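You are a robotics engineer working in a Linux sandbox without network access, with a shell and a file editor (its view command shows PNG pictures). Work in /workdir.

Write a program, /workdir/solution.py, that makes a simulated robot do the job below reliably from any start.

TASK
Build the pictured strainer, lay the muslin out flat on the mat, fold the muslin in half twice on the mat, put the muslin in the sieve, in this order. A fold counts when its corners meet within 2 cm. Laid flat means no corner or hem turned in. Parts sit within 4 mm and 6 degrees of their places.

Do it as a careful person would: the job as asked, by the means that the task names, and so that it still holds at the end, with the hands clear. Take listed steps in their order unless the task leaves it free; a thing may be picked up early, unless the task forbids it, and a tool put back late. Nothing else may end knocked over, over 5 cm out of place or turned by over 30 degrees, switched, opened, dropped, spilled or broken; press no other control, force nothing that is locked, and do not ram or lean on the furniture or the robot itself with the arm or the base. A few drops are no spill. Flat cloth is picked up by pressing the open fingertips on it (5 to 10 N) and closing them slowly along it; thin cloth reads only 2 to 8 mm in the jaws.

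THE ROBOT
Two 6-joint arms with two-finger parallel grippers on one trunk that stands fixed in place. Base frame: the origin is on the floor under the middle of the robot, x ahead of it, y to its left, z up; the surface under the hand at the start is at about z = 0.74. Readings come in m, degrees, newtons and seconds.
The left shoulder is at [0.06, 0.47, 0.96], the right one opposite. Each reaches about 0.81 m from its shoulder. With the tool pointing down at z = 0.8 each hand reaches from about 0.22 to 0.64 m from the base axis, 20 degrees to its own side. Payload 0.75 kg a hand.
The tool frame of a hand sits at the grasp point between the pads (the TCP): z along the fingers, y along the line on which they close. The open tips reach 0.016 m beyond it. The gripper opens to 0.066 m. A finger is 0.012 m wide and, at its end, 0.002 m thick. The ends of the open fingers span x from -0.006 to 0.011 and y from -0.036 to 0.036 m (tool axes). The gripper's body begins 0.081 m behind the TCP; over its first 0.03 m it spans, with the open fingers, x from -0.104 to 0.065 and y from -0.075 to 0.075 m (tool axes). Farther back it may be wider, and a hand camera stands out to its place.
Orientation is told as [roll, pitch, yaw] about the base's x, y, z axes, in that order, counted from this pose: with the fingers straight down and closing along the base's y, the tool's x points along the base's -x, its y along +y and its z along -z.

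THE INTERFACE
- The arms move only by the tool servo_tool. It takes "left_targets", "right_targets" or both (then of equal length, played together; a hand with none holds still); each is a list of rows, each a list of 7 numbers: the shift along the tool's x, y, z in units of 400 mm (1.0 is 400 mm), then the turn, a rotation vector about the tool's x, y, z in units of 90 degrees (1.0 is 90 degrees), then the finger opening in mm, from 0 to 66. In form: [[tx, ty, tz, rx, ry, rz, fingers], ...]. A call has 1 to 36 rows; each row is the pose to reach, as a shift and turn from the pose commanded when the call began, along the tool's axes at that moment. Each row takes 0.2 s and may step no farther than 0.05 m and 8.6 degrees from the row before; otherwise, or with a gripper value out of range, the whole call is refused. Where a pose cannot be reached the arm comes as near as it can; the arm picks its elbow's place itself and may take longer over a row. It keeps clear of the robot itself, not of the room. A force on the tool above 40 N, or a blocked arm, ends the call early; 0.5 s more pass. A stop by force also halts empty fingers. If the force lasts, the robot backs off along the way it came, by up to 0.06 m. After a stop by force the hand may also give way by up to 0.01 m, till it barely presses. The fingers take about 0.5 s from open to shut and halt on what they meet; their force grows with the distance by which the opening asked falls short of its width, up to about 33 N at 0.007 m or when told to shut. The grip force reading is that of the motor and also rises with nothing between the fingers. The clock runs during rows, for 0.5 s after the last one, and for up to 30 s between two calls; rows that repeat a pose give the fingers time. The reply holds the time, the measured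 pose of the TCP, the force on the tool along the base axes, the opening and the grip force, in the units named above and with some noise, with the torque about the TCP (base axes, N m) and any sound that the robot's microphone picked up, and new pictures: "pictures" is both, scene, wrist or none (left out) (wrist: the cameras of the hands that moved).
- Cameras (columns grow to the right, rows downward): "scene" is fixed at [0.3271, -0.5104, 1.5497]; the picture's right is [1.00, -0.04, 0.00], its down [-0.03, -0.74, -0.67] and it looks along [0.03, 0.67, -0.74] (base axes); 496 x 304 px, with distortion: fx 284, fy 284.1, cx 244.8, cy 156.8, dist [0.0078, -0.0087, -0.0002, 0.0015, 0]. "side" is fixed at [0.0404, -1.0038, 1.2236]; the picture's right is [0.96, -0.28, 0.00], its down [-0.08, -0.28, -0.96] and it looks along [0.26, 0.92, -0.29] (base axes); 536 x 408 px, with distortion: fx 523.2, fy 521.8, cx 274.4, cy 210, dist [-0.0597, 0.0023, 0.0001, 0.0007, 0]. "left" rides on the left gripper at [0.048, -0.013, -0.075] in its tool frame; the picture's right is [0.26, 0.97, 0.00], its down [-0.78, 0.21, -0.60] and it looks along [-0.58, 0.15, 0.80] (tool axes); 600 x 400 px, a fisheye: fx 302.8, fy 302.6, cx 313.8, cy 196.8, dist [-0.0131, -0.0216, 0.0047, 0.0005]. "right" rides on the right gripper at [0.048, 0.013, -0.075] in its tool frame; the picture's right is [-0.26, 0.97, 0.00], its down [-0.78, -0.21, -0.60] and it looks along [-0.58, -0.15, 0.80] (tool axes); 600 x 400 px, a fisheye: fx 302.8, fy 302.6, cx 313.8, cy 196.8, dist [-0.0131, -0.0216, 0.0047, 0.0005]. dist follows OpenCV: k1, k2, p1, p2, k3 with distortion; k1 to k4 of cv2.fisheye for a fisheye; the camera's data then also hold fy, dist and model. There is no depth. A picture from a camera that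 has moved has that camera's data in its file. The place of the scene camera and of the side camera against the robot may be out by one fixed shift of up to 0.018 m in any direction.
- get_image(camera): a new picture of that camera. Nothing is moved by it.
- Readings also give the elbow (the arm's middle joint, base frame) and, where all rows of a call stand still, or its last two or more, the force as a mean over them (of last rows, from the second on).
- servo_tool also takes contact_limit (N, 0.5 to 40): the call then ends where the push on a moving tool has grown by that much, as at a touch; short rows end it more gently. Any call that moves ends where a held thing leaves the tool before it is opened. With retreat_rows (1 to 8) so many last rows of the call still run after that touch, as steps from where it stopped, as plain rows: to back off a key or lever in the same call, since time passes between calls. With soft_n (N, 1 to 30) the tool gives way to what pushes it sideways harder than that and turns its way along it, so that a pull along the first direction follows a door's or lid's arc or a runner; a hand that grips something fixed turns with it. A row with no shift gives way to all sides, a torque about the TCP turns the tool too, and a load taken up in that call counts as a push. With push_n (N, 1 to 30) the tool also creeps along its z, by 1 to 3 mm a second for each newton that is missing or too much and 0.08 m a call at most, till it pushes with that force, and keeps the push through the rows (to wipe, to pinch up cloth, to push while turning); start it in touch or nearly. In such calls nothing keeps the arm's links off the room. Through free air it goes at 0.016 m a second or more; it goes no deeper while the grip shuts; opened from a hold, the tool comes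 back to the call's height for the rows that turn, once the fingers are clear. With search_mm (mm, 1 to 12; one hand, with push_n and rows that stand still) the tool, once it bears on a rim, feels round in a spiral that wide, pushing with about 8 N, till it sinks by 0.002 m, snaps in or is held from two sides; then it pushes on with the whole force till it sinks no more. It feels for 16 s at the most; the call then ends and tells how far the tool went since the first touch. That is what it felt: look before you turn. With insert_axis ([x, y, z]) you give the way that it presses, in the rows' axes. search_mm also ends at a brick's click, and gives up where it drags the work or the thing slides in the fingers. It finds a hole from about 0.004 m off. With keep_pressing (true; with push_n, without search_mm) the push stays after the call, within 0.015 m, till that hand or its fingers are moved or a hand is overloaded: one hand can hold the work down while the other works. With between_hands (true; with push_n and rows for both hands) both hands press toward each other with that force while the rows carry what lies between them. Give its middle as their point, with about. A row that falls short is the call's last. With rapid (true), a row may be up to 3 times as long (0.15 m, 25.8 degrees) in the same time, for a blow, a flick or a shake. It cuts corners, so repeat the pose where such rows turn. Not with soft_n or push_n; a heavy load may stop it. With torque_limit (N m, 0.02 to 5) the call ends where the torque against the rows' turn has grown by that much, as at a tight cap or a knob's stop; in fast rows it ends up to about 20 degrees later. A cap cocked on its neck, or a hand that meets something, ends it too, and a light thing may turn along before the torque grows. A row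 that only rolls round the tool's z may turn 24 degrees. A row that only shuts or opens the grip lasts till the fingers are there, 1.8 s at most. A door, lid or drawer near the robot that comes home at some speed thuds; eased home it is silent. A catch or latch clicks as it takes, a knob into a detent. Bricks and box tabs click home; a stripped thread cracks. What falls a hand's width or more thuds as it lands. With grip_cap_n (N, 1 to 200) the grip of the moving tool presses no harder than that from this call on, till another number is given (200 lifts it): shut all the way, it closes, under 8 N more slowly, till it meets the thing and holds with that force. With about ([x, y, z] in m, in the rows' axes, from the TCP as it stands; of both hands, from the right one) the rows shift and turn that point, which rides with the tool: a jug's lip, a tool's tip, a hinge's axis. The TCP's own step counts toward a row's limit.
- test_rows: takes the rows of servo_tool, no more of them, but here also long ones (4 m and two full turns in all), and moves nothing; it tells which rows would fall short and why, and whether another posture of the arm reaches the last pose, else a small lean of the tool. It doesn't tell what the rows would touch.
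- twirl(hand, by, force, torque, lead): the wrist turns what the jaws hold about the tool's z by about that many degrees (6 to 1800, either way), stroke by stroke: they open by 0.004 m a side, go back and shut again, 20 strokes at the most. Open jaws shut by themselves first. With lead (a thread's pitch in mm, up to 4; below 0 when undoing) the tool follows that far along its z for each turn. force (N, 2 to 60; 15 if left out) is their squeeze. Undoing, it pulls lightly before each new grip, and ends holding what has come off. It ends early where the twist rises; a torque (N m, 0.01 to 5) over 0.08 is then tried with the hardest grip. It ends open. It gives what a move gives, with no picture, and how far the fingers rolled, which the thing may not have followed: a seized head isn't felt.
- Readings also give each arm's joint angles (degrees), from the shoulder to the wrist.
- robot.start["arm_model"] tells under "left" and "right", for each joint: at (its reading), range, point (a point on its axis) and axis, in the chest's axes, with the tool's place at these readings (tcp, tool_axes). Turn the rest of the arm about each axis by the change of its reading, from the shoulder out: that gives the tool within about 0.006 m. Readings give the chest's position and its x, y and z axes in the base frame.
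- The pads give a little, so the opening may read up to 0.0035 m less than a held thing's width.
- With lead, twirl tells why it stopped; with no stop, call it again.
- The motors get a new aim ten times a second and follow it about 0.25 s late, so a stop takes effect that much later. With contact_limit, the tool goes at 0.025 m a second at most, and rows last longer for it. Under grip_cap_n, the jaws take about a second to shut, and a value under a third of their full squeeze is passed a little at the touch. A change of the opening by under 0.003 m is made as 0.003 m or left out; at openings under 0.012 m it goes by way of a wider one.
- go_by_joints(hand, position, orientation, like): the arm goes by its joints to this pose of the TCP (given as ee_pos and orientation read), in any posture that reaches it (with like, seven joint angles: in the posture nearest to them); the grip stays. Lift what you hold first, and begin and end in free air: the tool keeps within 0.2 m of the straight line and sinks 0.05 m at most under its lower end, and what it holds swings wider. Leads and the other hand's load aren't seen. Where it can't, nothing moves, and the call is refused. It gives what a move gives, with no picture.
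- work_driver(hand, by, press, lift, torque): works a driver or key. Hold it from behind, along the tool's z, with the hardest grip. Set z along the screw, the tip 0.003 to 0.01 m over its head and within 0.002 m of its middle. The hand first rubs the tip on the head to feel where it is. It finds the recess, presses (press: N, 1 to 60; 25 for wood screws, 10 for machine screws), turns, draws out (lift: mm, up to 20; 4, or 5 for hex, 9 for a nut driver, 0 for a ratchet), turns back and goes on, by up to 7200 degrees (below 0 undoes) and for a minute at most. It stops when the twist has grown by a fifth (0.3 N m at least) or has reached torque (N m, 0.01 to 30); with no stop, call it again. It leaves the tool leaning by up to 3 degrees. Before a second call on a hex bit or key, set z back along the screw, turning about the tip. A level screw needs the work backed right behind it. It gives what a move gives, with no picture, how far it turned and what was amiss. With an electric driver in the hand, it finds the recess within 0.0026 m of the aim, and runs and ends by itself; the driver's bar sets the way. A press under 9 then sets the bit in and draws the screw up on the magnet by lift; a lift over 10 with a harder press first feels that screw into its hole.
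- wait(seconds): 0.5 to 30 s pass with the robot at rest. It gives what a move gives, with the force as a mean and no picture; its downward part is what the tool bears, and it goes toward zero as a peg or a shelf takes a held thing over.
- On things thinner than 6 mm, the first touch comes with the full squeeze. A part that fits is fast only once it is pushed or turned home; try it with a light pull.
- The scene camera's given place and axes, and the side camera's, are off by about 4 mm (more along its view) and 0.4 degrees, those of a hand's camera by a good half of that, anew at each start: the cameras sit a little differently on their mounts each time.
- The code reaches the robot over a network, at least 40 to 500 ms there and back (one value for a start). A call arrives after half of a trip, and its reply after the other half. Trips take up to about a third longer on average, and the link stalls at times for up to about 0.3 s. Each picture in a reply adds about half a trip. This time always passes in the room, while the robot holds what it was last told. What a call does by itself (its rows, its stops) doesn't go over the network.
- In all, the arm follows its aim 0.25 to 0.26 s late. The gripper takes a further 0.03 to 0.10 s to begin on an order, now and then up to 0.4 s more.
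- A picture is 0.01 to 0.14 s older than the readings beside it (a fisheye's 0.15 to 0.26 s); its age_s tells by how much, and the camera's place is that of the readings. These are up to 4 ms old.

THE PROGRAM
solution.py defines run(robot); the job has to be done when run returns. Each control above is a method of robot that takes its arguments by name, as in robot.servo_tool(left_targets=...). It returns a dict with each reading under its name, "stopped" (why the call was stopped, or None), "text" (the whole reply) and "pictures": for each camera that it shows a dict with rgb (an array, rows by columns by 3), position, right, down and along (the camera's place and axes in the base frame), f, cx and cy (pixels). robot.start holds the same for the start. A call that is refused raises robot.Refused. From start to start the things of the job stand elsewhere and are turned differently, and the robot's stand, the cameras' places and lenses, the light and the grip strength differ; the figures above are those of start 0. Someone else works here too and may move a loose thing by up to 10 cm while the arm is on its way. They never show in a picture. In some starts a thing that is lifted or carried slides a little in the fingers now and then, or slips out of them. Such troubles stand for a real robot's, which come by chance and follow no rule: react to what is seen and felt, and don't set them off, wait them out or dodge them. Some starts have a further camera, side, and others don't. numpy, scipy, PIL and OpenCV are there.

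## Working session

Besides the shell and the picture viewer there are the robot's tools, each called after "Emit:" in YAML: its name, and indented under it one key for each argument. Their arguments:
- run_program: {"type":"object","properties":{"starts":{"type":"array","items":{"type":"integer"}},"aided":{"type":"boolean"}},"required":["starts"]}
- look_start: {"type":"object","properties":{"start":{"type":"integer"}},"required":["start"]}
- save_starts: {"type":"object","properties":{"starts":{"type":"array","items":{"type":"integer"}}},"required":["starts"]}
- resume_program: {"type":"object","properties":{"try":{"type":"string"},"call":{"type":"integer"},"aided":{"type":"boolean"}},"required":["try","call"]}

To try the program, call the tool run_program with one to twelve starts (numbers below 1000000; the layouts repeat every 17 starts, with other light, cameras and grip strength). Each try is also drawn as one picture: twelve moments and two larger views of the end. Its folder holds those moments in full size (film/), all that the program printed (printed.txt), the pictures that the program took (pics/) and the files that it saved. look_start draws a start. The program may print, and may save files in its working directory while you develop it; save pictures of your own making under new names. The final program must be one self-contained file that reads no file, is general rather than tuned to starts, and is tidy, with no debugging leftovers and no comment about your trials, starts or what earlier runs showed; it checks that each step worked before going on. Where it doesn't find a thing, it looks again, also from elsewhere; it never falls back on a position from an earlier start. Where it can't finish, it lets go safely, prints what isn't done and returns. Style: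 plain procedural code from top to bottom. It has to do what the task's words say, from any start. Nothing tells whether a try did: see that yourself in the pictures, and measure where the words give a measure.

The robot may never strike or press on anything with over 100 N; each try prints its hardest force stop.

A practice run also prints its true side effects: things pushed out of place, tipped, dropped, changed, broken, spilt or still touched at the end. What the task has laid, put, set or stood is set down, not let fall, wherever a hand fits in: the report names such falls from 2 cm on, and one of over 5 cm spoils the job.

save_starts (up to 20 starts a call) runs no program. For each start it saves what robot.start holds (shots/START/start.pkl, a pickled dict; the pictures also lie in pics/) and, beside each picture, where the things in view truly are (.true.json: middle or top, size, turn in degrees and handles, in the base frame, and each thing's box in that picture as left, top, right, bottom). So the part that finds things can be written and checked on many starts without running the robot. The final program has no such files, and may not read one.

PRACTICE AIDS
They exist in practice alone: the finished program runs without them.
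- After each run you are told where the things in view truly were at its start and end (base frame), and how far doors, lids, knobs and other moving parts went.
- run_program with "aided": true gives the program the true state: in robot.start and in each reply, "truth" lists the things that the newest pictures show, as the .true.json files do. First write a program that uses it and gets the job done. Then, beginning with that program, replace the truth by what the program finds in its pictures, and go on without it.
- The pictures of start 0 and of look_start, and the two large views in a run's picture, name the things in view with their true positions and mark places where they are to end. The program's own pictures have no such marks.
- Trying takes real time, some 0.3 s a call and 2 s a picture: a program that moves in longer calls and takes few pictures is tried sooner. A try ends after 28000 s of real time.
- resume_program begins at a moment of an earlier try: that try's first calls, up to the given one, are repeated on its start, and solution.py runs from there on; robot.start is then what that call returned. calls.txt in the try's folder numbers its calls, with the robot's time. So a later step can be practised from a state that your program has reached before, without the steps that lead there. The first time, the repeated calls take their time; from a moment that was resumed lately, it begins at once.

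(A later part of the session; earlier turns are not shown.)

```bash
cd /workdir && cat src/40_space.py src/45_map.py devc.py dev.py
```

```text
# ---------------------------------------------------------------- room to move

TIP = np.array([0.002, 0.0, 0.015])
HAND_BALLS = np.array([[0.003, 0, -0.015, 0.016], [0.003, -0.02, -0.05, 0.024], [0.003, 0.02, -0.05, 0.024],
                       [0, -0.052, -0.088, 0.028], [0, 0, -0.088, 0.03], [0, 0.052, -0.088, 0.028],
                       [0.045, 0, -0.086, 0.024], [-0.05, 0, -0.13, 0.026], [-0.092, 0, -0.122, 0.03],
                       [0, 0, -0.13, 0.042], [0, 0, -0.17, 0.04], [0, 0, -0.2, 0.04]])


def at_tip(R, point):
    """The tool's pose with these axes and its fingertips at the point."""
    return pose(R, np.asarray(point, float) - R @ TIP)


def tip_of(T):
    return apply(T, TIP)


def leaning(yaw, way, lean):
    """Tool axes with the fingers pointing down and, by the angle `lean`, toward the bearing `way`."""
    return rot(heading(way - np.pi / 2) * lean) @ tool_axes(yaw)


def outward(w, hand, point):
    return bearing(np.asarray(point) - w[hand]["points"][1])


def arm_balls(w, hand, T):
    """Balls (x, y, z, radius) that cover the hand at T and its forearm."""
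    shoulder, wrist = w[hand]["points"][1], apply(T, [0, 0, -0.2])
    span = wrist - shoulder
    rise = np.sqrt(max(0.303 ** 2 - span @ span / 4, 0.0))
    elbow = shoulder + span / 2 + rise * unit(UP - unit(span) * unit(span)[2])
    forearm = wrist + np.linspace(0.15, 1.0, 6)[:, None] * (elbow - wrist)
    return np.vstack([np.c_[apply(T, HAND_BALLS[:, :3]), HAND_BALLS[:, 3]], np.c_[forearm, np.full(6, 0.045)]])


def room_left(balls, blocks):
    """The least gap between the balls and upright blocks, each given as (pose of its top, half length, half width)."""
    gaps = [balls[3:, 2] - balls[3:, 3] - TABLE]
    for top, half_x, half_y in blocks:
        local = apply(inv(top), balls[:, :3])
        beyond = np.c_[np.abs(local[:, :2]) - [half_x, half_y], local[:, 2]]
        gaps.append(np.linalg.norm(np.maximum(beyond, 0), axis=1) - balls[:, 3])
    return min(gap.min() for gap in gaps)


def gap_between(a, b):
    return (np.linalg.norm(a[:, None, :3] - b[None, :, :3], axis=2) - a[:, None, 3] - b[None, :, 3]).min()


def fits(w, hand, T, margin=0.012):
    """Whether the arm can hold the tool at T with joints to spare, clear of what stands on the table."""
    if np.linalg.norm(apply(T, [0, 0, -0.2]) - w[hand]["points"][1]) > 0.585:
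        return False
    return room_left(arm_balls(w, hand, T), w["blocks"].values()) > margin and reachable(w[hand], T)


def hold_pose(w, hand, point, yaw, blocks=True):
    """The most upright pose that fits with the fingertips at the point and this yaw, or None."""
    way = outward(w, hand, point)
    for lean in np.radians(np.arange(0, 66, 5)):
        for turn in (0.0, np.pi, 0.8, -0.8, 2.3, -2.3) if 0 < lean < 0.55 else (0.0,):
            T = at_tip(leaning(yaw, way + turn, lean), point)
            if fits(w, hand, T, 0.012 if blocks else -1.0):
                return T
    return None


def watch_pose(w, hand, target, turn, distance, least=0.0, ahead=0.3):
    """A pose that fits, from which the hand's camera looks down on the target as steeply as it can."""
    way = outward(w, hand, target)
    in_tool = w[hand]["mount"][:3, 3] + distance * np.array([-np.sin(ahead), 0.0, np.cos(ahead)])
    for lean in np.arange(least, 1.1, 0.07):
        R = rot(heading(way - np.pi / 2) * lean) @ tool_axes(way + turn, ahead)
        T = pose(R, np.asarray(target, float) - R @ in_tool)
        if fits(w, hand, T, 0.03):
            return T
    return None


def park(w, hand):
    return pose(tool_axes(-SIDES[hand] * 1.3, -0.2), [0.32, SIDES[hand] * 0.33, 1.05])


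def clearance(w, poses):
    """The least gap that the hands, at these poses or where they are, leave to each other and to what stands there."""
    balls = [arm_balls(w, hand, poses[hand] if hand in poses else tool(w, hand)) for hand in HANDS]
    return min(gap_between(*balls), *(room_left(own, w["blocks"].values()) for own in balls))


def tightest(w, starts, route):
    paths, still = lay_path(w, starts, route, 0.04), {hand: tool(w, hand) for hand in HANDS}
    return min(clearance(w, {**still, **dict(zip(paths, poses))}) for poses in zip(*paths.values()))


def travel(w, goals, then=None, **options):
    """Take the hands to their goals through free air, by a detour if the straight way is too tight."""
    regain_aims(w, goals)
    starts = {hand: tool(w, hand) for hand in goals}
    enough, routes = min(0.02, clearance(w, goals) - 0.002, clearance(w, starts) - 0.002), []
    for aside, up in ((0, 0), (0.04, 0), (0, 0.06), (0.08, 0), (0.06, 0.08), (0.12, 0.04), (0, 0.16), (0.12, 0.16)):
        route = {hand: [shifted(T, [0, SIDES[hand] * aside, up]) for T in (starts[hand], goal) if aside or up] + [goal]
                 for hand, goal in goals.items()}
        routes.append((tightest(w, starts, route), route))
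        if routes[-1][0] >= enough:
            break
    route = max(routes, key=lambda pair: pair[0])[1]
    if max(r[0] for r in routes) < enough: print("TIGHT", max(r[0] for r in routes))  # DEV
    return move_hands(w, {hand: route[hand] + (then[hand] if then else []) for hand in goals}, **{"step": 0.042, **options})


def learn_touch(w, hand, height, doubt=0.0007):
    """Update the filter with the fingertips being at this height."""
    def tip_height(state):
        return tip_of(tool(w, hand, state=state))[2]

    J = np.array([tip_height(w["state"] + 1e-6 * d) - tip_height(w["state"]) for d in np.eye(len(w["state"]))]) / 1e-6
    gain = w["doubt"] @ J / (J @ w["doubt"] @ J + doubt ** 2)
    print("touch", hand, (tip_height(w["state"]) - height) * 1e3, np.sqrt(J @ w["doubt"] @ J) * 1e3)  # DEV
    w["state"] = w["state"] + gain * (height - tip_height(w["state"]))
    w["doubt"] = w["doubt"] - np.outer(gain, J @ w["doubt"])


def press(w, force, openings):
    """Bear down with this force where the tools are, while each hand's fingers take its openings."""
    aims = within_row_limits(w, {hand: [pressing_aim(w[hand], w[hand]["q"], force)] * len(own) for hand, own in openings.items()})
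    return play(w, aims, {hand: [own[0]] * (len(aims[hand]) - len(own)) + own for hand, own in openings.items()})


def watch(w, poses):
    """Go to these poses with open fingers and take a view from each."""
    if not travel(w, poses, grip=OPEN, pictures="wrist"):
        rise(w, poses, 0.06)
        travel(w, poses, grip=OPEN, pictures="wrist")
    pictures = w["reply"]["pictures"]
    return [make_view(w, hand, pictures[hand]) if hand in pictures else look(w, hand) for hand in poses]


def rise(w, hands, height, **options):
    return move_hands(w, {hand: [raised(tool(w, hand), height)] for hand in hands}, **options)


def touch_down(w, poses):
    """Lower the tools to these poses, and on by small steps until something holds them back."""
    goals = {hand: raised(T, -0.003) for hand, T in poses.items()}
    for _ in range(8):
        move_hands(w, {hand: [T] for hand, T in goals.items()}, step=0.005)
        print("down", *[(h, round(miss_of(w, h, T, TIP)[2] * 1e3, 1), w[h]["force"][2]) for h, T in goals.items()])  # DEV
        goals = {hand: raised(T, -0.004) for hand, T in goals.items() if miss_of(w, hand, T, TIP)[2] < 0.002}
        if not goals:
            break


def feel_height(w, spots, height):
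    """Touch a bare surface of known height with the shut fingertips, to learn where these are."""
    travel(w, {hand: raised(T, 0.07) for hand, T in spots.items()}, {hand: [raised(T, 0.018)] for hand, T in spots.items()},
           grip=0.0, learn=True)
    touch_down(w, {hand: raised(T, 0.009) for hand, T in spots.items()})
    press(w, 6.0, dict.fromkeys(spots, [0.0] * 2))
    for hand in spots:
        learn_touch(w, hand, height)
    rise(w, spots, 0.07)


# ---------------------------------------------------------------- the table from above
# A map is an array over the table: its rows run along x and its columns along y.

CELL = 0.0015
MAP_START, MAP_END = np.array([0.18, -0.48]), np.array([0.78, 0.86])
MAP_XY = np.stack(np.meshgrid(*map(np.arange, MAP_START, MAP_END, [CELL, CELL]), indexing="ij"), -1)


def overhead(view, z):
    """The view's colours laid on the map at height z, and which cells it sees."""
    coarse = MAP_START + CELL * (np.stack(np.indices(-(-np.array(MAP_XY.shape[:2]) // 4)), -1) * 4 + 1.5)
    local = apply(inv(view["camera"]), np.dstack([coarse, np.full(coarse.shape[:2], z)]))
    uv = cv2.resize(project(view, local), None, fx=4, fy=4)[:MAP_XY.shape[0], :MAP_XY.shape[1]]
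    near = np.linalg.norm(MAP_XY - view["camera"][:2, 3], axis=2) < 2.0 * (view["camera"][2, 3] - z)
    return sample(view["smooth"], uv), (sample(view["free"], uv, cv2.INTER_NEAREST) > 0) & near


def covered(T, half_x, half_y):
    """The cells inside a rectangle."""
    local = (MAP_XY - T[:2, 3]) @ T[:2, :2]
    return (np.abs(local[..., 0]) < half_x) & (np.abs(local[..., 1]) < half_y)


def tidy(mask, opening=2, closing=2):
    mask = cv2.morphologyEx(mask.astype(np.uint8), cv2.MORPH_OPEN, disc(opening))
    return cv2.morphologyEx(mask, cv2.MORPH_CLOSE, disc(closing))


def patches(mask):
    """The outlines of a map's patches, counter-clockwise and in metres, largest first, each with its area."""
    found = []
    for contour in cv2.findContours(mask.astype(np.uint8), cv2.RETR_EXTERNAL, cv2.CHAIN_APPROX_NONE)[0]:
        points = MAP_START + CELL * contour[:, 0, ::-1]
        area = cv2.contourArea(points.astype(np.float32), True)
        found.append((abs(area), points if area > 0 else points[::-1]))
    return sorted(found, key=lambda patch: -patch[0])


def hide_surroundings(w, view):
    """Mask the other arm and the things that stand on the table."""
    to_camera = inv(view["camera"])
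    other = HANDS[1 - HANDS.index(view["hand"])]
    for *middle, radius in arm_balls(w, other, tool(w, other)):
        hide(view, apply(to_camera, middle + 1.4 * radius * np.vstack([np.eye(3), -np.eye(3)])))
    for top, half_x, half_y in w["blocks"].values():
        corners = [[x, y, z] for x in (-half_x, half_x) for y in (-half_y, half_y) for z in (0, TABLE - top[2, 3])]
        hide(view, apply(to_camera @ top, corners))

LAYOUT = {(0.409, 0.009): 0, (0.404, 0.049): 1, (0.41, 0.046): 2, (0.428, 0.028): 3, (0.417, 0.051): 4, (0.396, 0.011): 5, (0.397, 0.057): 6, (0.42, 0.081): 7, (0.381, 0.051): 8, (0.424, 0.059): 9, (0.388, 0.019): 10, (0.423, 0.035): 11, (0.439, 0.06): 12, (0.403, 0.031): 13, (0.408, 0.027): 14, (0.409, 0.026): 15, (0.433, 0.051): 16}
rad = np.radians
def truth(w, name):
    return [t for t in w["reply"].get("truth", []) if t["name"] == name and "centre" in t]
MAT_SHAPE = lambda e: silhouette(rectangle(.15, .15, 0, BLUER, .01), .004, e)
def cloth_state(w, tag=""):
    for t in truth(w, "muslin"):
        c = np.array(t["own_corners"]); w["true_corners"] = c; w["open"] = t.get("lies_open")
        print("  cloth", tag, t["own_corners"], t.get("lies_open"), t.get("top_z"), np.linalg.norm(c - np.roll(c, -1, 0), axis=1).round(3))
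        return c
    print("  cloth", tag, "not in view"); return w["true_corners"]

def show_map(w, views, cloth, tr=(), box=(.18, .7, -.36, .26)):
    col = np.zeros(MAP_XY.shape[:2] + (3,)); n = np.zeros(MAP_XY.shape[:2])
    for v in views:
        c, s = overhead(v, .745); col += c * s[..., None]; n += s
    im = np.ascontiguousarray((col / np.maximum(n, 1)[..., None]).clip(0, 255).astype(np.uint8))
    P = lambda p: tuple(np.round((np.asarray(p[:2]) - MAP_START) / CELL).astype(int)[::-1].tolist())
    if cloth:
        for p in cloth['outline']: cv2.circle(im, P(p), 0, (255, 0, 0))
        for j in jutting_points(cloth):
            cv2.line(im, P(j['point']), P(j['point'] + .02 * heading(j['inward'])), (0, 160, 0), 1); cv2.circle(im, P(j['point']), int(2 + 6 * j['likeness']), (0, 160, 0), 1)
    for t in tr:
        if t['name'] == 'muslin':
            for c in t['own_corners']: cv2.drawMarker(im, P(c), (255, 0, 255), cv2.MARKER_TILTED_CROSS, 7)
    w["_map"] = (im, P, box, "%.2f" % cloth['share'] if cloth else '-')
def save_map(w, marks=(), text=""):
    im, P, box, t = w.pop("_map"); im = im.copy()
    for p in marks: cv2.line(im, P(p[0]), P(p[1]), (0, 0, 255), 5)
    a, b = P([box[0], box[2]]), P([box[1], box[3]])
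    im = np.ascontiguousarray(im[a[1]:b[1], a[0]:b[0]][::-1, ::-1]); cv2.putText(im, "%d: %s %s" % (len(_LOG), t, text), (4, 18), 0, .55, (255, 0, 0), 2)
    cv2.imwrite("map_%03d.png" % len(_LOG), im[..., ::-1])
_find_cloth = find_cloth
def find_cloth(w, views):
    c = _find_cloth(w, views); show_map(w, views, c, w["reply"].get("truth", [])); return c
_pinch = pinch
def pinch(w, grasps):
    if "_map" in w: save_map(w, [[apply(g["pose"], TIP + [0, s * opening_for(g) / 2000, 0]) for s in (-1, 1)] for g in grasps.values()])
    r = _pinch(w, grasps); cloth_state(w, "pinched"); return r
def checkpoint(w, tag):
    print("checkpoint", tag); _pickle.dump({k: v for k, v in w.items() if k not in ("robot", "reply", "_map", "last_fit")}, open("ck_%03d.pkl" % len(_LOG), "wb"))
def aided_start(robot):
    w = new_world(robot); w["chance"] = np.random.default_rng(int(robot.start["left_ee_pos"][0] * 1e4)); w["true_corners"] = None
    mat, base = truth(w, "mat")[0], truth(w, "strainer base")[0]; sv = [t for t in truth(w, "sieve") if t["centre"][2] > .75][0]; w["var"] = LAYOUT[tuple(mat["centre"][:2])]
    for hand in HANDS: reset_aim(w, hand)
    assume(w, "mat", upright(*mat["centre"][:2], .744, wrap(rad(mat["yaw"]), np.pi / 2)), .0004, .0004, .005)
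    w["blocks"]["strainer"] = (upright(*base["centre"][:2], .868, rad(base["yaw"])), .122, .096)
    w["blocks"]["sieve"] = (upright(*base["centre"][:2], .892, rad(base["yaw"])), .088, .088)
    m = place_of(w, "mat")[:3, 3]; w["cloth_limit"] = base["centre"][1] - .125
    for v in watch(w, {h: watch_pose(w, h, m, SIDES[h] * 1.0, .33, .55) for h in HANDS}): observe(w, v, "mat", mat_shape)
    for v in watch(w, {h: watch_pose(w, h, m, -SIDES[h] * 1.75, .4, .42) for h in HANDS}): observe(w, v, "mat", mat_shape)
    feel_height(w, {h: hold_pose(w, h, apply(lay_frame(w), [-.03, SIDES[h] * .1, 0]), yaw_of(lay_frame(w))) for h in HANDS}, MAT_TOP)
    w["held_at"] = []; w["doubled"] = False; w["true_sieve"] = sv
    return w

def resumed(robot, path):
    w = _pickle.load(open("/workdir/runs/" + path, "rb")); w["robot"] = robot; take_readings(w, robot.start)
    for h in HANDS: reset_aim(w, h)
    return w
_SHOTS = []
def snap(w, hand, point, tag, size=70, view=None):
    v = view or look(w, hand); u = pixels(v, np.array(point))
    im = cv2.resize(cv2.getRectSubPix(v["rgb"], (2 * size, 2 * size), tuple(map(float, u))), (220, 220), interpolation=cv2.INTER_CUBIC)
    im = np.ascontiguousarray((255 * (im[::-1, ::-1] / 255.) ** 1.5).astype(np.uint8)); cv2.putText(im, tag, (3, 14), 0, .5, (255, 0, 0), 1); _SHOTS.append(im)
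    M = np.zeros((220 * ((len(_SHOTS) + 6) // 7), 1540, 3), np.uint8)
    for k, i in enumerate(_SHOTS): M[k // 7 * 220:k // 7 * 220 + 220, k % 7 * 220:k % 7 * 220 + 220] = i
    cv2.imwrite("snaps.png", M[..., ::-1])

def variant():
    import os
    for k in range(99):
        try: os.close(os.open("/workdir/lock/%d" % k, os.O_CREAT | os.O_EXCL)); print("variant", k, _time.time()); return k
        except FileExistsError: pass

def see(w, target):
    cloth = look_at_cloth(w, target); cloth_state(w, "seen %.2f" % cloth["share"])
    corners, miss = four_sides(cloth); gaps = corner_gaps(cloth)[1]
    print("quad", miss, side_lengths(corners), "gaps", (gaps * 1e3).round())
    return cloth, corners, miss, gaps

# ---- development wrapper
import pickle as _pickle, traceback as _tb, time as _time, builtins as _b
_LOG = []
_OUT = []
_NOW = {"t": 0}
def print(*a):
    _OUT.append("[%3d %5.1f] " % (len(_LOG), _NOW["t"]) + " ".join(str(np.round(x, 4)) if isinstance(x, (np.ndarray, float)) else str(x) for x in a))
def _strip(r):
    r = dict(r); r["pictures"] = {c: {k: v for k, v in p.items() if k != "rgb"} for c, p in r.get("pictures", {}).items()}
    return r
class _Rec:
    def __init__(s, robot): s.r = robot; s.start = robot.start; s.Refused = robot.Refused
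    def __getattr__(s, name):
        def call(**k):
            try: r = getattr(s.r, name)(**k)
            except s.Refused as e:
                _LOG.append((name, k, {"refused": str(e)})); print("REFUSED", name, str(e)); raise
            _LOG.append((name, k, _strip(r))); _NOW["t"] = r.get("t", _NOW["t"])
            if r.get("stopped"): print("stopped:", r["stopped"])
            return r
        return call
_run = run
def run(robot):
    np.set_printoptions(precision=4, suppress=True, linewidth=200)
    t0 = _time.time(); c0 = _time.process_time()
    try: _run(_Rec(robot))
    except Exception: _OUT.append(_tb.format_exc()); _b.print(_OUT[-1][-400:])
    _pickle.dump((_strip(robot.start), _LOG), open("log.pkl", "wb"))
    open("log.txt", "w").write("\n".join(_OUT) + "\n")
    _b.print("wall %.0f cpu %.0f" % (_time.time() - t0, _time.process_time() - c0), _OUT[-1][-150:] if _OUT else "")
```

```bash
cd /workdir && cat src/60_cloth.py src/63_pinch.py
```

```text
# ---------------------------------------------------------------- seeing the muslin

SIDE = 0.24
MAT_TOP, MAT_HALF = 0.744, 0.15


def mat_shape(eye):
    return silhouette(rectangle(MAT_HALF, MAT_HALF, 0, BLUER, 0.01), 0.004, eye)


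def cloth_cells(w, view):
    """Which cells show muslin in this view, and which can be judged at all."""
    hide_surroundings(w, view)
    colour, seen = overhead(view, MAT_TOP + 0.001)
    mat = place_of(w, "mat")
    on_mat, off_mat = covered(mat, MAT_HALF - 0.005, MAT_HALF - 0.005), ~covered(mat, MAT_HALF + 0.005, MAT_HALF + 0.005)
    red, blueness = colour[..., 0], colour[..., 2] - colour[..., 0]
    if (seen & off_mat).sum() < 200:
        blue, table_red = 60.0, 180.0
    else:
        blue = np.percentile(blueness[seen & off_mat], 65)
        table_red = np.median(red[seen & off_mat & (blueness > 0.6 * blue)])
    dark = table_red / 1.36
    if (seen & on_mat).sum() > 2000:
        dark = min(np.percentile(red[seen & on_mat], 15) * 1.05, dark * 1.15)
    white = np.percentile(red[seen], 99.5) if seen.any() else 255.0
    pale = blueness < 0.42 * blue
    bright = red > dark + max(0.4 * (white - dark), 0.2 * dark)
    cloth = np.where(on_mat, bright, pale & np.where(off_mat, red > 0.6 * dark, bright))
    arm = cv2.dilate((red < 0.6 * dark).astype(np.uint8), disc(2)) > 0
    beside = MAP_XY[..., 1] < w["cloth_limit"]
    return cloth, seen & ~arm & beside & (on_mat | (table_red < 232) & (MAP_XY[..., 0] > TABLE_EDGE))


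def find_cloth(w, views):
    """The muslin's outline as all these views agree on it, or None."""
    votes = [cloth_cells(w, view) for view in views]
    judged = np.any([seen for _, seen in votes], 0)
    mask = tidy(np.all([cloth | ~seen for cloth, seen in votes], 0) & judged)
    for area, points in patches(mask):
        cells = tuple(np.round((points - MAP_START) / CELL).astype(int).T)
        cut = cv2.dilate(np.pad(~judged, 1, constant_values=True).astype(np.uint8), disc(3))[1:-1, 1:-1][cells] > 0
        if 0.08 < area / SIDE ** 2 < 1.25 and cut.mean() < 0.45 and np.ptp(points, axis=0).max() < 1.6 * SIDE:
            return {"outline": evenly(points), "share": area / SIDE ** 2, "cut": points[cut],
                    "middle": np.r_[middle_of(points), MAT_TOP]}
    return None


def middle_of(points):
    moments = cv2.moments(points.astype(np.float32))
    return np.array([moments["m10"], moments["m01"]]) / moments["m00"]


def evenly(points, step=0.002):
    """A closed outline, smoothed and cut into equal steps."""
    points = sum(np.roll(points, k, 0) for k in (-1, 0, 1)) / 3
    closed = np.vstack([points, points[:1]])
    length = np.r_[0, np.cumsum(np.linalg.norm(np.diff(closed, axis=0), axis=1))]
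    return np.stack([np.interp(np.arange(0, length[-1], step), length, closed[:, k]) for k in (0, 1)], 1)


def fit_line(points):
    """A point on the best line, its direction along the points' order, and their scatter about it."""
    middle = points.mean(0)
    _, sizes, axes = np.linalg.svd(points - middle, full_matrices=False)
    return middle, axes[0] * np.sign(axes[0] @ (points[-1] - points[0])), sizes[1] / np.sqrt(len(points))


def cross2(a, b):
    return a[..., 0] * b[..., 1] - a[..., 1] * b[..., 0]


def jutting_points(cloth):
    """The places where the outline juts out, each with the way into the cloth and how much it is like a true corner."""
    outline, found = cloth["outline"], []
    before, after = unit(outline - np.roll(outline, 9, 0)), unit(np.roll(outline, -9, 0) - outline)
    turn = np.arctan2(cross2(before, after), (before * after).sum(1))
    for k in np.flatnonzero((turn > 0.45) & (turn >= np.max([np.roll(turn, k) for k in range(-9, 10)], 0))):
        if len(cloth["cut"]) and np.linalg.norm(cloth["cut"] - outline[k], axis=1).min() < 0.008:
            continue
        _, first, rough_first = fit_line(np.roll(outline, -k, 0)[-20:-2])
        _, second, rough_second = fit_line(np.roll(outline, -k, 0)[3:21])
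        angle = np.arctan2(cross2(first, second), first @ second)
        likeness = np.exp(-((angle - np.pi / 2) / 0.4) ** 2 - (max(rough_first, rough_second) / 0.003) ** 2
                          - (max(angle - turn[k], 0) / 0.5) ** 2)
        found.append({"point": np.r_[outline[k], MAT_TOP], "inward": bearing(after[k] - before[k] + second - first),
                      "turn": turn[k], "likeness": likeness, "index": k})
    return found


def four_sides(cloth):
    """The corners of the four-sided figure that fits the outline best, counter-clockwise, and the outline's worst miss."""
    outline = cloth["outline"]
    corners = cv2.boxPoints(cv2.minAreaRect(outline.astype(np.float32))).astype(float)
    corners = corners if cross2(corners[1] - corners[0], corners[2] - corners[1]) > 0 else corners[::-1]
    for _ in range(2):
        sides = np.roll(corners, -1, 0) - corners
        depth = cross2(unit(sides), outline[:, None] - corners)
        along = ((outline[:, None] - corners) * sides).sum(2) / (sides ** 2).sum(1)
        lines = []
        for k in range(4):
            own = (np.abs(depth).argmin(1) == k) & (np.abs(along[:, k] - 0.5) < 0.4)
            if own.sum() < 8:
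                return corners, 1.0
            lines.append(fit_line(outline[own][np.argsort(along[own, k])])[:2])
        corners = np.array([a + u * cross2(b - a, v) / cross2(u, v) for (a, u), (b, v) in zip(lines[-1:] + lines, lines)])
    depth = cross2(unit(np.roll(corners, -1, 0) - corners), outline[:, None] - corners)
    missing = np.linalg.norm(outline[:, None] - corners, axis=2).min(0)
    return corners, max(np.abs(depth.min(1)).max(), 0.7 * missing.max())


def corner_gaps(cloth):
    """The corners of the whole square that fits the outline best, and how far the outline falls short of each."""
    corners = four_sides(cloth)[0]
    spokes = ((corners - corners.mean(0)) @ [1, 1j] * (-1j) ** np.arange(4)).sum()
    ideal = (SIDE + 0.002) / np.sqrt(2) * spokes / abs(spokes) * 1j ** np.arange(4)
    ideal = corners.mean(0) + np.c_[ideal.real, ideal.imag]
    return ideal, np.array([max(-depth_in(cloth, corner), 0.0) for corner in ideal])


def side_lengths(corners):
    return np.linalg.norm(np.roll(corners, -1, 0) - corners, axis=1)


def depth_in(cloth, point):
    """How far a point lies inside the muslin's outline."""
    return cv2.pointPolygonTest(1000 * cloth["outline"].astype(np.float32), (1000 * point[0], 1000 * point[1]), True) / 1000


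def on_mat_by(w, point):
    """How far a point lies inside the mat's edge."""
    return MAT_HALF - np.abs(apply(inv(place_of(w, "mat")), [point[0], point[1], MAT_TOP])[:2]).max()


def look_at_cloth(w, target):
    """Find the muslin near the target, with both cameras if both hands reach there."""
    views = []
    loosen(w, "mat", 0.004, 0.025)
    for turn, distance in ((1.75, 0.42), (0.2, 0.38), (-1.0, 0.38)):
        poses = {hand: watch_pose(w, hand, target, -SIDES[hand] * turn, distance, 0.42 if turn > 1 else 0.0) for hand in HANDS}
        if turn < 1 or target[1] < -0.15 or poses["left"] is None:
            poses["left"] = park(w, "left")
        if poses["right"] is None:
            poses["right"] = park(w, "right")
        new = watch(w, poses)
        for view in new:
            observe(w, view, "mat", mat_shape)
        views += new
        cloth = find_cloth(w, views)
        if cloth is not None and len(cloth["cut"]) < 8:
            break
        if cloth is not None:
            target = cloth["middle"]
    return cloth


# ---------------------------------------------------------------- pinching the muslin
# A style tells where the outer and the inner finger start and where they meet, counted inward from the muslin's edge.
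# A scoop sweeps the outer finger along the mat against the inner one, and takes all layers by a short tab;
# a ridge has both fingers on the cloth, and gathers its top layer alone.

SCOOP, WIDE_SCOOP, RIDGE = (-0.007, 0.021, 0.021), (-0.009, 0.035, 0.035), (0.006, 0.048, 0.027)
PINCH_PUSH, HEM_INSET = 7.0, 0.008


def level_pose(w, hand, spot, yaw):
    """The most upright pose that fits with both fingertips level on the spot at this yaw, and its cost; or None."""
    for pitch in sorted(np.radians(np.arange(-50, 51, 5)), key=abs):
        T = raised(at_tip(tool_axes(yaw, pitch), spot), 0.006 * abs(np.sin(pitch)))
        if fits(w, hand, T, 0.008) and fits(w, hand, raised(T, 0.04), 0.008):
            return (pitch / 0.6) ** 2 + 0.1 * wrap(yaw - outward(w, hand, spot)) ** 2, T
    return None


def grasps_at(w, hand, edge, way, style):
    """The ways for a hand to pinch in this style from the edge point inward along `way`."""
    outer, inner, meet = style
    spot = edge + (outer + inner) / 2 * way
    spot[2] = (MAT_TOP if on_mat_by(w, edge + inner * way) > 0 else TABLE) + 0.001
    tilt = 0.0 if outer > 0 else 0.06 if (on_mat_by(w, edge + outer * way) > 0) == (spot[2] > MAT_TOP) else 0.03
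    found = []
    for option in (level_pose(w, hand, spot, bearing(way) + flip) for flip in (-np.pi / 2, np.pi / 2)):
        if option is not None:
            T = at_tip(rot(np.cross(way, UP) * tilt) @ option[1][:3, :3], tip_of(option[1]))
            found.append({"cost": option[0], "pose": T, "way": way, "style": style,
                          "held": shifted(T, (meet - (outer + inner) / 2) * way)})
    return found


def on_one_level(w, edge, way, style):
    """Whether the mat's edge leaves the fingers free to close in this style."""
    outer, inner = (on_mat_by(w, edge + far * way) for far in style[:2])
    return max(outer, inner) < -0.006 or inner > 0.006 and outer > (0.001 if style[0] > 0 else -0.016)


def edge_grasps(w, hand, cloth, point, way, style):
    """The ways for a hand to pinch the muslin's edge near a point, closing along `way`."""
    for aside in sorted(np.arange(-0.024, 0.025, 0.002), key=abs):
        track = [point + aside * np.cross(UP, way) + far * way for far in np.arange(-0.01, 0.02, 0.001)]
        edge = next((spot for spot in track if depth_in(cloth, spot) > 0.0005), None)
        if edge is None or depth_in(cloth, edge + style[1] * way) < HEM_INSET:
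            continue
        for extra, own in enumerate([style] + [tuple(np.add(RIDGE, deeper)) for deeper in np.arange(0.0, 0.035, 0.006)]):
            if on_one_level(w, edge, way, own):
                return [dict(grasp, cost=grasp["cost"] + 20 * abs(aside) + 0.6 * extra + (extra > 0))
                        for grasp in grasps_at(w, hand, edge, way, own)]
        break
    return []


def widened(grasp):
    """The grasp to try where this one came up empty."""
    outer, inner, meet = grasp["style"]
    style = WIDE_SCOOP if outer < 0 else (outer - 0.007, inner + 0.007, meet)
    return dict(grasp, style=style, pose=shifted(grasp["pose"], (style[0] + style[1] - outer - inner) / 2 * grasp["way"]),
                held=shifted(grasp["held"], (style[2] - meet) * grasp["way"]))


def opening_for(grasp):
    return 1000 * (grasp["style"][1] - grasp["style"][0])


def holds_cloth(w, hand):
    return w[hand]["opening"] > 0.0008


def close_on_cloth(w, grasps):
    """Press the open fingertips down, close them slowly, and lift a little."""
    touch_down(w, {hand: grasp["pose"] for hand, grasp in grasps.items()})
    press(w, PINCH_PUSH, {hand: [opening_for(grasp)] for hand, grasp in grasps.items()})
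    for h, g in grasps.items(): print('pressed', h, g["style"], miss_of(w, h, g["pose"], TIP) * 1e3, w[h]['force'], np.degrees(split_turn(w[h], g["pose"])).round())  # DEV
    goals, grips = {}, {}
    for hand, grasp in grasps.items():
        wide = opening_for(grasp)
        grips[hand] = [*np.linspace(wide, 13.0, 6), 0.0, 0.0, 0.0]
        sunk = miss_of(w, hand, grasp["pose"], TIP)[2]
        goals[hand] = [raised(between(grasp["pose"], grasp["held"], 1 - grip / wide), sunk) for grip in grips[hand][1:7]]
    if not move_hands(w, goals, step=0.012, grip=grips, force=PINCH_PUSH):
        press(w, PINCH_PUSH, dict.fromkeys(grasps, [0.0] * 2))
    for h, g in grasps.items(): print('shut', h, w[h]['opening'], miss_of(w, h, g["held"], TIP) * 1e3, w[h]['force'])  # DEV
    for _ in range(3):
        if move_hands(w, {hand: [raised(grasp["held"], 0.025)] for hand, grasp in grasps.items()}, step=0.012, grip=0.0):
            break
    print('lifted', [w[h]['opening'] for h in grasps])  # DEV
    regain_aims(w, grasps)


def pinch(w, grasps):
    """Take the muslin with these grasps, widening those that come up empty; tell whether all hands hold it."""
    for hand in HANDS:
        if hand not in grasps:
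            travel(w, {hand: park(w, hand)})
    travel(w, {hand: raised(grasp["pose"], 0.09) for hand, grasp in grasps.items()},
           {hand: [raised(grasp["pose"], 0.014)] for hand, grasp in grasps.items()},
           grip={hand: [opening_for(grasp)] for hand, grasp in grasps.items()}, learn=True)
    close_on_cloth(w, grasps)
    empty = {hand: widened(grasp) for hand, grasp in grasps.items() if not holds_cloth(w, hand)}
    if empty and clearance(w, {hand: grasp["pose"] for hand, grasp in empty.items()}) > 0:
        grasps.update(empty)
        move_hands(w, {hand: [raised(grasp["pose"], 0.016)] for hand, grasp in empty.items()},
                   grip={hand: [opening_for(grasp)] for hand, grasp in empty.items()})
        close_on_cloth(w, empty)
    if all(holds_cloth(w, hand) for hand in grasps):
        return True
    move_hands(w, {hand: [raised(grasp["held"], 0.003)] for hand, grasp in grasps.items()}, step=0.012)
    let_go(w, {hand: -grasp["way"] for hand, grasp in grasps.items()})
    return False


def carry(w, routes, step):
    """Take the muslin along the routes; if it slips, go on with what is still held. Tell whether it all arrived."""
    if not move_hands(w, routes, step=step) and any(holds_cloth(w, hand) for hand in routes):
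        regain_aims(w, routes)
        move_hands(w, {hand: route[-1:] for hand, route in routes.items()}, step=step)
    return all(holds_cloth(w, hand) for hand in routes)


def let_go(w, aways, stroke=0.03, force=0.0, poses=None):
    """Open the fingers and stroke them off the muslin, each hand its own way, so that the tab it held lies down."""
    poses = poses or {hand: tool(w, hand) for hand in aways}
    set_grips(w, aways, 16.0)
    ends = {}
    for hand, away in aways.items():
        steps = [shifted(poses[hand], share * stroke * away) for share in (1.0, 0.75, 0.5, 0.25, 0.0)]
        ends[hand] = next((T for T in steps if fits(w, hand, T, 0.002)), steps[-1])
    for goals, options in (({hand: [T] for hand, T in ends.items()}, {"step": 0.008, "force": force}),
                           ({hand: [raised(T, 0.07)] for hand, T in ends.items()}, {})):
        for _ in range(3):
            if move_hands(w, goals, grip=16.0, **options):
                break
        print("stroked", *[(h, miss_of(w, h, goals[h][0], TIP) * 1e3, w[h]["force"]) for h in goals]) if options else 0  # DEV
```

```bash
cd /workdir && cat src/65_handle.py src/70_fold.py; cat s1.py s2.py mm.py z2.py
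```

```text
# ---------------------------------------------------------------- laying the muslin out

BEST_SKEW, IRON = 0.4, 2.5


def staleness(w, jut):
    """1 for a point where a hand lately let go or failed, else 0."""
    return float(any(np.linalg.norm((jut["point"] - point)[:2]) < 0.05 for point in w["held_at"]))


def trail_route(w, hand, T):
    """Poses that lift the muslin from the pinch at T and trail it down across the mat, toward the hand's side; or None."""
    along, yaw = np.array([0.0, SIDES[hand], 0.0]), split_turn(w[hand], T)[2]
    for nearer in np.arange(0.0, 0.1, 0.015):
        middle = place_of(w, "mat")[:3, 3] + [-0.6 * nearer, -0.025, 0.0]
        points = [tip_of(T) + UP * 0.25, middle + (nearer - 0.13) * along + UP * (0.35 - nearer),
                  middle + (nearer - 0.13) * along + UP * (0.27 - nearer), middle + 0.09 * along + UP * 0.05,
                  middle + 0.12 * along + UP * 0.006]
        route = [hold_pose(w, hand, point, yaw) for point in points]
        if all(step is not None for step in route):
            return route
    return None


def draw_out(w, cloth):
    """Lift the muslin by one point of its outline, and lay it out lengthwise over the mat."""
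    options = [(jut["turn"] + 2 * jut["likeness"] - 0.3 * (grasp["cost"] + skew ** 2) - staleness(w, jut)
                + w["chance"].uniform(0, 0.2), hand, grasp, jut)
               for hand in HANDS for jut in jutting_points(cloth) for skew in (0.0, 0.5, -0.5)
               for grasp in edge_grasps(w, hand, cloth, jut["point"], heading(jut["inward"] + skew), SCOOP)]
    for _, hand, grasp, jut in sorted(options, key=lambda option: -option[0]):
        route = trail_route(w, hand, grasp["held"])
        if route is not None:
            w["held_at"], w["doubled"] = [jut["point"]], False
            if pinch(w, {hand: grasp}):
                carry(w, {hand: route}, 0.035)
                w["held_at"] = []
                let_go(w, {hand: np.array([0.0, SIDES[hand], 0.0])})
            return


def lay_frame(w):
    mat = place_of(w, "mat")
    return upright(*mat[:3, 3], wrap(yaw_of(mat), np.pi / 2))


def lay_route(w, hand, plan, grasp, width):
    """A hand's poses from holding the muslin up, `width` from the other hand, to having trailed it down; or None."""
    inset = abs(cross2(plan["span"], tip_of(grasp["held"]) - plan["pair"][hand]["point"]))
    end = SIDE / 2 - min(inset, 0.025) if plan["hem"] else 0.07
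    across = min(width / 2 - 0.008, 0.108) - (hand == "right") * width
    yaw = split_turn(w[hand], grasp["held"])[2] + plan["swing"]
    route = [hold_pose(w, hand, apply(lay_frame(w), [plan["way"] * (end - behind), across, height]), yaw)
             for behind, height in ((0.27, 0.27), (0.235, 0.19), (0.065, 0.045), (0.0, 0.003))]
    return route if all(T is not None and abs(split_turn(w[hand], T)[2] - yaw) < 1 for T in route) else None


def plan_spread(w, cloth, pair, hem):
    """How both hands pinch these two points and lay the muslin down with the same side up, or None."""
    span = pair["left"]["point"] - pair["right"]["point"]
    plan = {"pair": pair, "hem": hem, "span": unit(span), "swing": wrap(yaw_of(lay_frame(w)) + np.pi / 2 - bearing(span)),
            "way": np.sign(cross2(span, cloth["middle"] - pair["right"]["point"]))}
    options = {hand: [dict(grasp, cost=grasp["cost"] + 2 * (skew - BEST_SKEW) ** 2)
                      for skew in (BEST_SKEW, -0.4, 0.0, 0.8, 1.2, 1.57)
                      for grasp in edge_grasps(w, hand, cloth, pair[hand]["point"], -SIDES[hand] * heading(
                          bearing(span) - SIDES[hand] * plan["way"] * skew), pair[hand]["style"])] for hand in HANDS}
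    tried = 0
    for both in sorted(((a, b) for a in options["left"] for b in options["right"]), key=lambda p: p[0]["cost"] + p[1]["cost"]):
        grasps = dict(zip(HANDS, both))
        held = {hand: grasp["held"] for hand, grasp in grasps.items()}
        if any(grasp.get("useless") for grasp in both) or clearance(w, held) < 0.006:
            continue
        width = np.linalg.norm(tip_of(held["left"]) - tip_of(held["right"]))
        routes = {hand: lay_route(w, hand, plan, grasps[hand], width) for hand in HANDS}
        for hand in HANDS:
            grasps[hand]["useless"] = routes[hand] is None
        if all(routes.values()):
            routes = {hand: [raised(held[hand], 0.17)] + routes[hand] for hand in HANDS}
            if tightest(w, held, routes) > 0.003:
                return dict(plan, grasps=grasps, routes=routes, cost=both[0]["cost"] + both[1]["cost"] + 0.5 * plan["swing"] ** 2)
            tried += 1
            if tried > 4:
                break
    return None


def choose_spread(w, cloth):
    """The plan for the two points of the outline that are most like the ends of one hem, or None."""
    juts, outline, pairs = jutting_points(cloth), cloth["outline"], []
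    for jut in juts:
        layered = cloth["share"] < 0.7 and not staleness(w, jut) and w["doubled"]
        jut["style"] = RIDGE if layered else SCOOP
    for first in juts:
        for second in juts:
            span = second["point"] - first["point"]
            length, count = np.linalg.norm(span), (second["index"] - first["index"]) % len(outline)
            if length < 0.15 or count > len(outline) / 2:
                continue
            bulge = np.abs(cross2(unit(span), np.roll(outline, -first["index"], 0)[:count] - first["point"][:2])).max()
            hem = bulge < 0.018 and 0.19 < length < 0.262
            stale = staleness(w, first), staleness(w, second)
            score = (first["likeness"] + second["likeness"] + 0.3 * (first["turn"] + second["turn"]) + 4 * length
                     + hem * (1 + 2 * max(first["likeness"], second["likeness"])) - 0.3 * sum(stale) - 4 * min(stale)
                     + w["chance"].uniform(0, 0.2))
            pairs += [(score, dict(zip(HANDS, pair)), hem) for pair in ((first, second), (second, first))
                      if pair[0]["point"][1] - pair[1]["point"][1] > -0.06]
    best = None
    for score, pair, hem in sorted(pairs, key=lambda pair: -pair[0]):
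        if best is not None and score < best["score"]:
            break
        plan = plan_spread(w, cloth, pair, hem)
        if plan is not None and (best is None or score - 0.3 * plan["cost"] > best["score"]):
            best = dict(plan, score=score - 0.3 * plan["cost"])
    return best


def hands_apart(w):
    return np.linalg.norm(tip_of(tool(w, "left")) - tip_of(tool(w, "right")))


def draw_taut(w, poses, step):
    """Move the hands apart from these poses until they lag."""
    along = tip_of(poses["left"]) - tip_of(poses["right"])
    for extra in np.arange(step, 0.25, step):
        move_hands(w, {hand: [shifted(poses[hand], SIDES[hand] * unit(along) * extra / 2)] for hand in HANDS}, step=0.012)
        lag = np.linalg.norm(along) + extra - hands_apart(w)
        print("stretch", round(hands_apart(w), 4), round(lag * 1e3, 1), w["left"]["opening"], w["right"]["opening"])  # DEV
        if lag > 0.007 or hands_apart(w) > 1.3 * SIDE or not all(holds_cloth(w, hand) for hand in HANDS):
            break


def spread_out(w, plan):
    """Lift the muslin with both hands, draw it taut, and trail it down on the mat."""
    grasps, routes = plan["grasps"], plan["routes"]
    w["held_at"] = [jut["point"] for jut in plan["pair"].values()]
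    if not pinch(w, grasps):
        return
    held = carry(w, {hand: routes[hand][:2] for hand in HANDS}, 0.035)
    if held:
        draw_taut(w, {hand: routes[hand][1] for hand in HANDS}, 0.014 if plan["hem"] else 0.022)
        w["doubled"] = hands_apart(w) > SIDE - 0.01
        plan["hem"] = not w["doubled"] and (plan["hem"] or hands_apart(w) > 0.18)
        taut = {hand: lay_route(w, hand, plan, grasps[hand], hands_apart(w) - 0.004) for hand in HANDS}
        routes = taut if all(taut.values()) else routes
    cloth_state(w, "hanging")  # DEV
    held = carry(w, {hand: routes[hand][-4:] for hand in HANDS}, 0.024)
    cloth_state(w, "down")  # DEV
    w["held_at"] = [tip_of(tool(w, hand)) for hand in HANDS]
    let_go(w, {hand: -rot(UP * plan["swing"]) @ grasps[hand]["way"] for hand in HANDS}, 0.036, IRON * held,
           {hand: routes[hand][-1] for hand in HANDS})


# ---------------------------------------------------------------- folding

MIDDLE_RIDGE = (0.001, 0.045, 0.023)
FOLD_SHORT = 0.003


def middle_routes(w, hand, spot, way):
    """Ways for a hand to lift a point of the fold line and trail both halves down behind it: (cost, grasp, poses)."""
    end = spot + way * (0.055 - (spot - place_of(w, "mat")[:3, 3]) @ way)
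    points = [spot + UP * 0.11] + [end - way * behind + UP * height for behind, height in
                                   ((0.19, 0.13), (0.14, 0.098), (0.045, 0.04), (0.0, 0.008))]
    found = []
    for grasp in grasps_at(w, hand, spot - MIDDLE_RIDGE[2] * way, way, MIDDLE_RIDGE):
        route = [hold_pose(w, hand, point, split_turn(w[hand], grasp["pose"])[2]) for point in points]
        if all(T is not None for T in route):
            found.append((grasp["cost"] + max(np.linalg.norm(split_turn(w[hand], T)[:2]) for T in route), grasp, route))
    return found


def fold_first(w, corners):
    """Lift the flat muslin along its middle line, so that its halves hang together, and trail them down."""
    corners, plans = np.c_[corners, np.full(4, MAT_TOP)], []
    for k in range(4):
        a, b, c, d = np.roll(corners, -k, 0)
        left, right = sorted([(a + b) / 2, (c + d) / 2], key=lambda point: -point[1])
        way = unit(np.cross(UP, a + b - c - d))
        for inset in (0.14, 0.2) if left[1] - right[1] > 0.5 * SIDE else ():
            plans += [(one[0] + other[0] + 3 * inset, way, {"left": one, "right": other})
                      for one in middle_routes(w, "left", left + inset * (right - left), way)
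                      for other in middle_routes(w, "right", right + inset * (left - right), way)]
    for _, way, both in sorted(plans, key=lambda plan: plan[0]):
        grasps, routes = ({hand: both[hand][k] for hand in HANDS} for k in (1, 2))
        if tightest(w, {hand: grasps[hand]["pose"] for hand in HANDS}, routes) < 0.006:
            continue
        if not pinch(w, grasps):
            return False
        held = carry(w, {hand: routes[hand][:2] for hand in HANDS}, 0.025)
        cloth_state(w, "hanging")  # DEV
        held = carry(w, {hand: routes[hand][2:] for hand in HANDS}, 0.018) and held
        cloth_state(w, "down")  # DEV
        w["held_at"], w["doubled"], w["creased"] = [tip_of(tool(w, hand)) for hand in HANDS], True, way
        let_go(w, dict.fromkeys(HANDS, way), 0.024)
        return held
    return False


def tipped(w, hand, R, point, way, angle):
    """A pose at the point, turned from the axes R by up to `angle` so that the fingers point back against `way`."""
    for own in np.arange(angle, -0.7, -0.05):
        T = at_tip(rot(np.cross(UP, way) * own) @ R, point)
        if fits(w, hand, T, 0.006):
            return T
    return None


def turning_route(w, hand, grasp, start, goal):
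    """The poses that turn the edge pinched near `start` over onto `goal`, or None."""
    way, first = unit(goal - start), tip_of(grasp["held"])
    last = goal - (first - start) @ way * way - FOLD_SHORT * way + (first - start - (first - start) @ way * way)
    reach = (last - first) @ way / 2
    route = [tipped(w, hand, grasp["held"][:3, :3], (first + last) / 2 - reach * np.cos(angle) * way
                    + UP * (0.01 + 0.75 * reach * np.sin(angle)), way, 0.5 * min(angle / 2.2, 1.0))
             for angle in np.linspace(0.6, np.pi, 7)]
    return route if all(T is not None for T in route) else None


def fold_second(w, corners):
    """Scoop up one end of the doubled muslin and turn it over onto the other."""
    corners, plans = np.c_[corners, np.full(4, MAT_TOP)], []
    for k in range(4):
        a, b, c, d = np.roll(corners, -k, 0)
        share = 0.5 - 0.08 * np.sign((b - a) @ w["creased"])
        start, goal = a + share * (b - a), d + share * (c - d)
        way = unit(c + d - a - b)
        for hand in HANDS if np.linalg.norm(goal - start) > 0.8 * SIDE and on_one_level(w, start, way, SCOOP) else ():
            for grasp in grasps_at(w, hand, start, way, SCOOP):
                route = turning_route(w, hand, grasp, start, goal)
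                if route is not None:
                    plans.append((grasp["cost"] + 2 * route[-1][:3, 2] @ way + (on_mat_by(w, start) < 0.008), hand, grasp, start, goal))
    if not plans:
        return False
    _, hand, grasp, start, goal = min(plans, key=lambda plan: plan[0])
    grasps = {hand: grasp}
    if not pinch(w, grasps):
        return False
    route = turning_route(w, hand, grasps[hand], start, goal) or turning_route(w, hand, grasp, start, goal)
    held = carry(w, {hand: route}, 0.014)
    cloth_state(w, "down")  # DEV
    w["held_at"], w["creased"] = [], -grasp["way"]
    let_go(w, {hand: grasp["way"]}, 0.03, poses={hand: raised(route[-1], -0.002)})
    return held


def sieve_route(w, grasp):
    """The left hand's poses that take the hanging muslin over the sieve and trail it in, and the way it trails; or None."""
    sieve, routes = place_of(w, "sieve"), []
    floor = sieve[:3, 3] - UP * 0.03
    for way in (heading(yaw_of(sieve) + k * np.pi / 2) for k in range(4)):
        yaw = split_turn(w["left"], grasp["held"])[2] + wrap(bearing(way) - bearing(-grasp["way"]))
        lifted = np.r_[tip_of(grasp["held"])[:2], floor[2] + 0.18]
        points = [lifted] + [floor + way * ahead + UP * height for ahead, height in
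                             ((-0.055, 0.18), (-0.055, 0.122), (-0.02, 0.098), (0.025, 0.055), (0.046, 0.014))]
        yaws = [split_turn(w["left"], grasp["held"])[2]] + [yaw] * 5
        route = [hold_pose(w, "left", point, own, blocks=False) for point, own in zip(points, yaws)]
        if all(T is not None for T in route) and abs(split_turn(w["left"], route[-1])[2] - yaw) < 1:
            routes.append((abs(yaw - yaws[0]) + 4 * np.linalg.norm(split_turn(w["left"], route[-1])[:2]), route, way))
    return min(routes, key=lambda option: option[0])[1:] if routes else None


def put_in_sieve(w, corners):
    """Scoop up the folded muslin by its last fold and lay it in the sieve; tell whether it arrived."""
    corners = np.c_[corners, np.full(4, MAT_TOP)]
    k = max(range(4), key=lambda k: (corners[k] + corners[k - 3]) @ w["creased"])
    a, b, c, d = np.roll(corners, -k, 0)
    for grasp in sorted(grasps_at(w, "left", (a + b) / 2, unit(c + d - a - b), CARRY_SCOOP), key=lambda grasp: grasp["cost"]):
        plan = sieve_route(w, grasp)
        if plan is not None and pinch(w, {"left": grasp}):
            route, way = plan
            held = carry(w, {"left": route[:1]}, 0.025) and carry(w, {"left": route[1:2]}, 0.025)
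            cloth_state(w, "hanging")  # DEV
            held = held and carry(w, {"left": route[2:]}, 0.012)
            cloth_state(w, "down")  # DEV
            set_grips(w, ["left"], 16.0)
            move(w, "left", shifted(tool(w, "left"), 0.006 * way + UP * 0.02), raised(tool(w, "left"), 0.1), grip=16.0, step=0.02)
            return held
    return False


CARRY_SCOOP = (-0.008, 0.024, 0.024)
import sys,glob,re
for d in sorted(glob.glob(f'runs/{sys.argv[1]}_start*'),key=lambda d:int(d.split('start')[1])):
    o=[]
    for l in open(d+'/log.txt'):
        n=l[1:4].strip()
        if m:=re.search(r'seen ([\d.]+) .*\]\] ([\d.]+)',l): o.append(f'| {n}: {m[1]}/{m[2]}')
        elif m:=re.search(r'\] plan \S+ (\w+)',l): o.append('hem' if m[1]=='True' else 'two')
        elif 'fold plan' in l: o.append('FOLD')
        elif m:=re.search(r'lifted \[(.*?)\]',l): o.append(','.join('%.1f'%(float(x)*1e3) for x in m[1].split(',')))
        elif 'stopped' in l: o.append(f'STOP@{n}')
        elif 'Error' in l: o.append(l.strip()[:30])
    print(d.split('_')[1],' '.join(o))
import sys,re,numpy as np
a,b=map(int,sys.argv[2:4])
for l in open(f'runs/{sys.argv[1]}/log.txt'):
    if not l.startswith('[') or not a<=int(l[1:4])<=b: continue
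    m=re.search(r'\[\[.*?\]\]',l)
    if m and 'cloth' in l:
        c=np.array(eval(m[0]));D=lambda i,j:round(1e3*np.linalg.norm((c[i]-c[j])))
        print(l[:l.index('[[')],[D(i,(i+1)%4) for i in range(4)],[D(0,2),D(1,3)],((c-[0,0,.744])*1e3).round().astype(int).tolist(),l.split(']]')[1][:11])
    elif not re.search('observe|checkpoint|stretch|shut',l): print(l.strip()[:170])
import sys,glob,cv2,numpy as np
# one row of maps for each start: mm.py run scale starts...
run,sc=sys.argv[1],float(sys.argv[2]);rows=[]
for s in sys.argv[3:]:
    ims=[cv2.resize(cv2.imread(f),None,fx=sc,fy=sc,interpolation=cv2.INTER_AREA) for f in sorted(glob.glob(f'runs/{run}_start{s}/map_*.png'))]
    cv2.putText(ims[0],s,(3,ims[0].shape[0]-5),0,.6,(0,0,255),2)
    n=1600//ims[0].shape[1]
    rows+=[np.hstack(ims[k:k+n]) for k in range(0,len(ims),n)]
W=max(r.shape[1] for r in rows);cv2.imwrite('v/a.png',np.vstack([np.pad(r,((0,0),(0,W-r.shape[1]),(0,0))) for r in rows]))
exec(open('rp.py').read())
ims=[]
for run in sys.argv[1:]:
    s,L=load(run)
    for n,k,r in L:
        if n=='get_image' and k['camera'] in('scene','side'):
            p=r['pictures'][k['camera']];d=np.array([.41,.02,.79])-p['position'];u=(p['cx']+p['f']*(d@p['right'])/(d@p['along']),p['cy']+p['f']*(d@p['down'])/(d@p['along']))
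            sz=int(.17*p['f']/np.linalg.norm(d));im=cv2.resize(cv2.getRectSubPix(p['rgb'],(2*sz,2*sz),tuple(map(float,u))),(300,300),interpolation=cv2.INTER_CUBIC);ims.append((255*(im/255.)**1.8).astype(np.uint8))
    ims.append(cv2.resize(cv2.imread(sorted(glob.glob(f'runs/{run}*/map_*'))[-1])[...,::-1],(358,300))[:,:300])
save('v/a.png',grid(ims,5))
```

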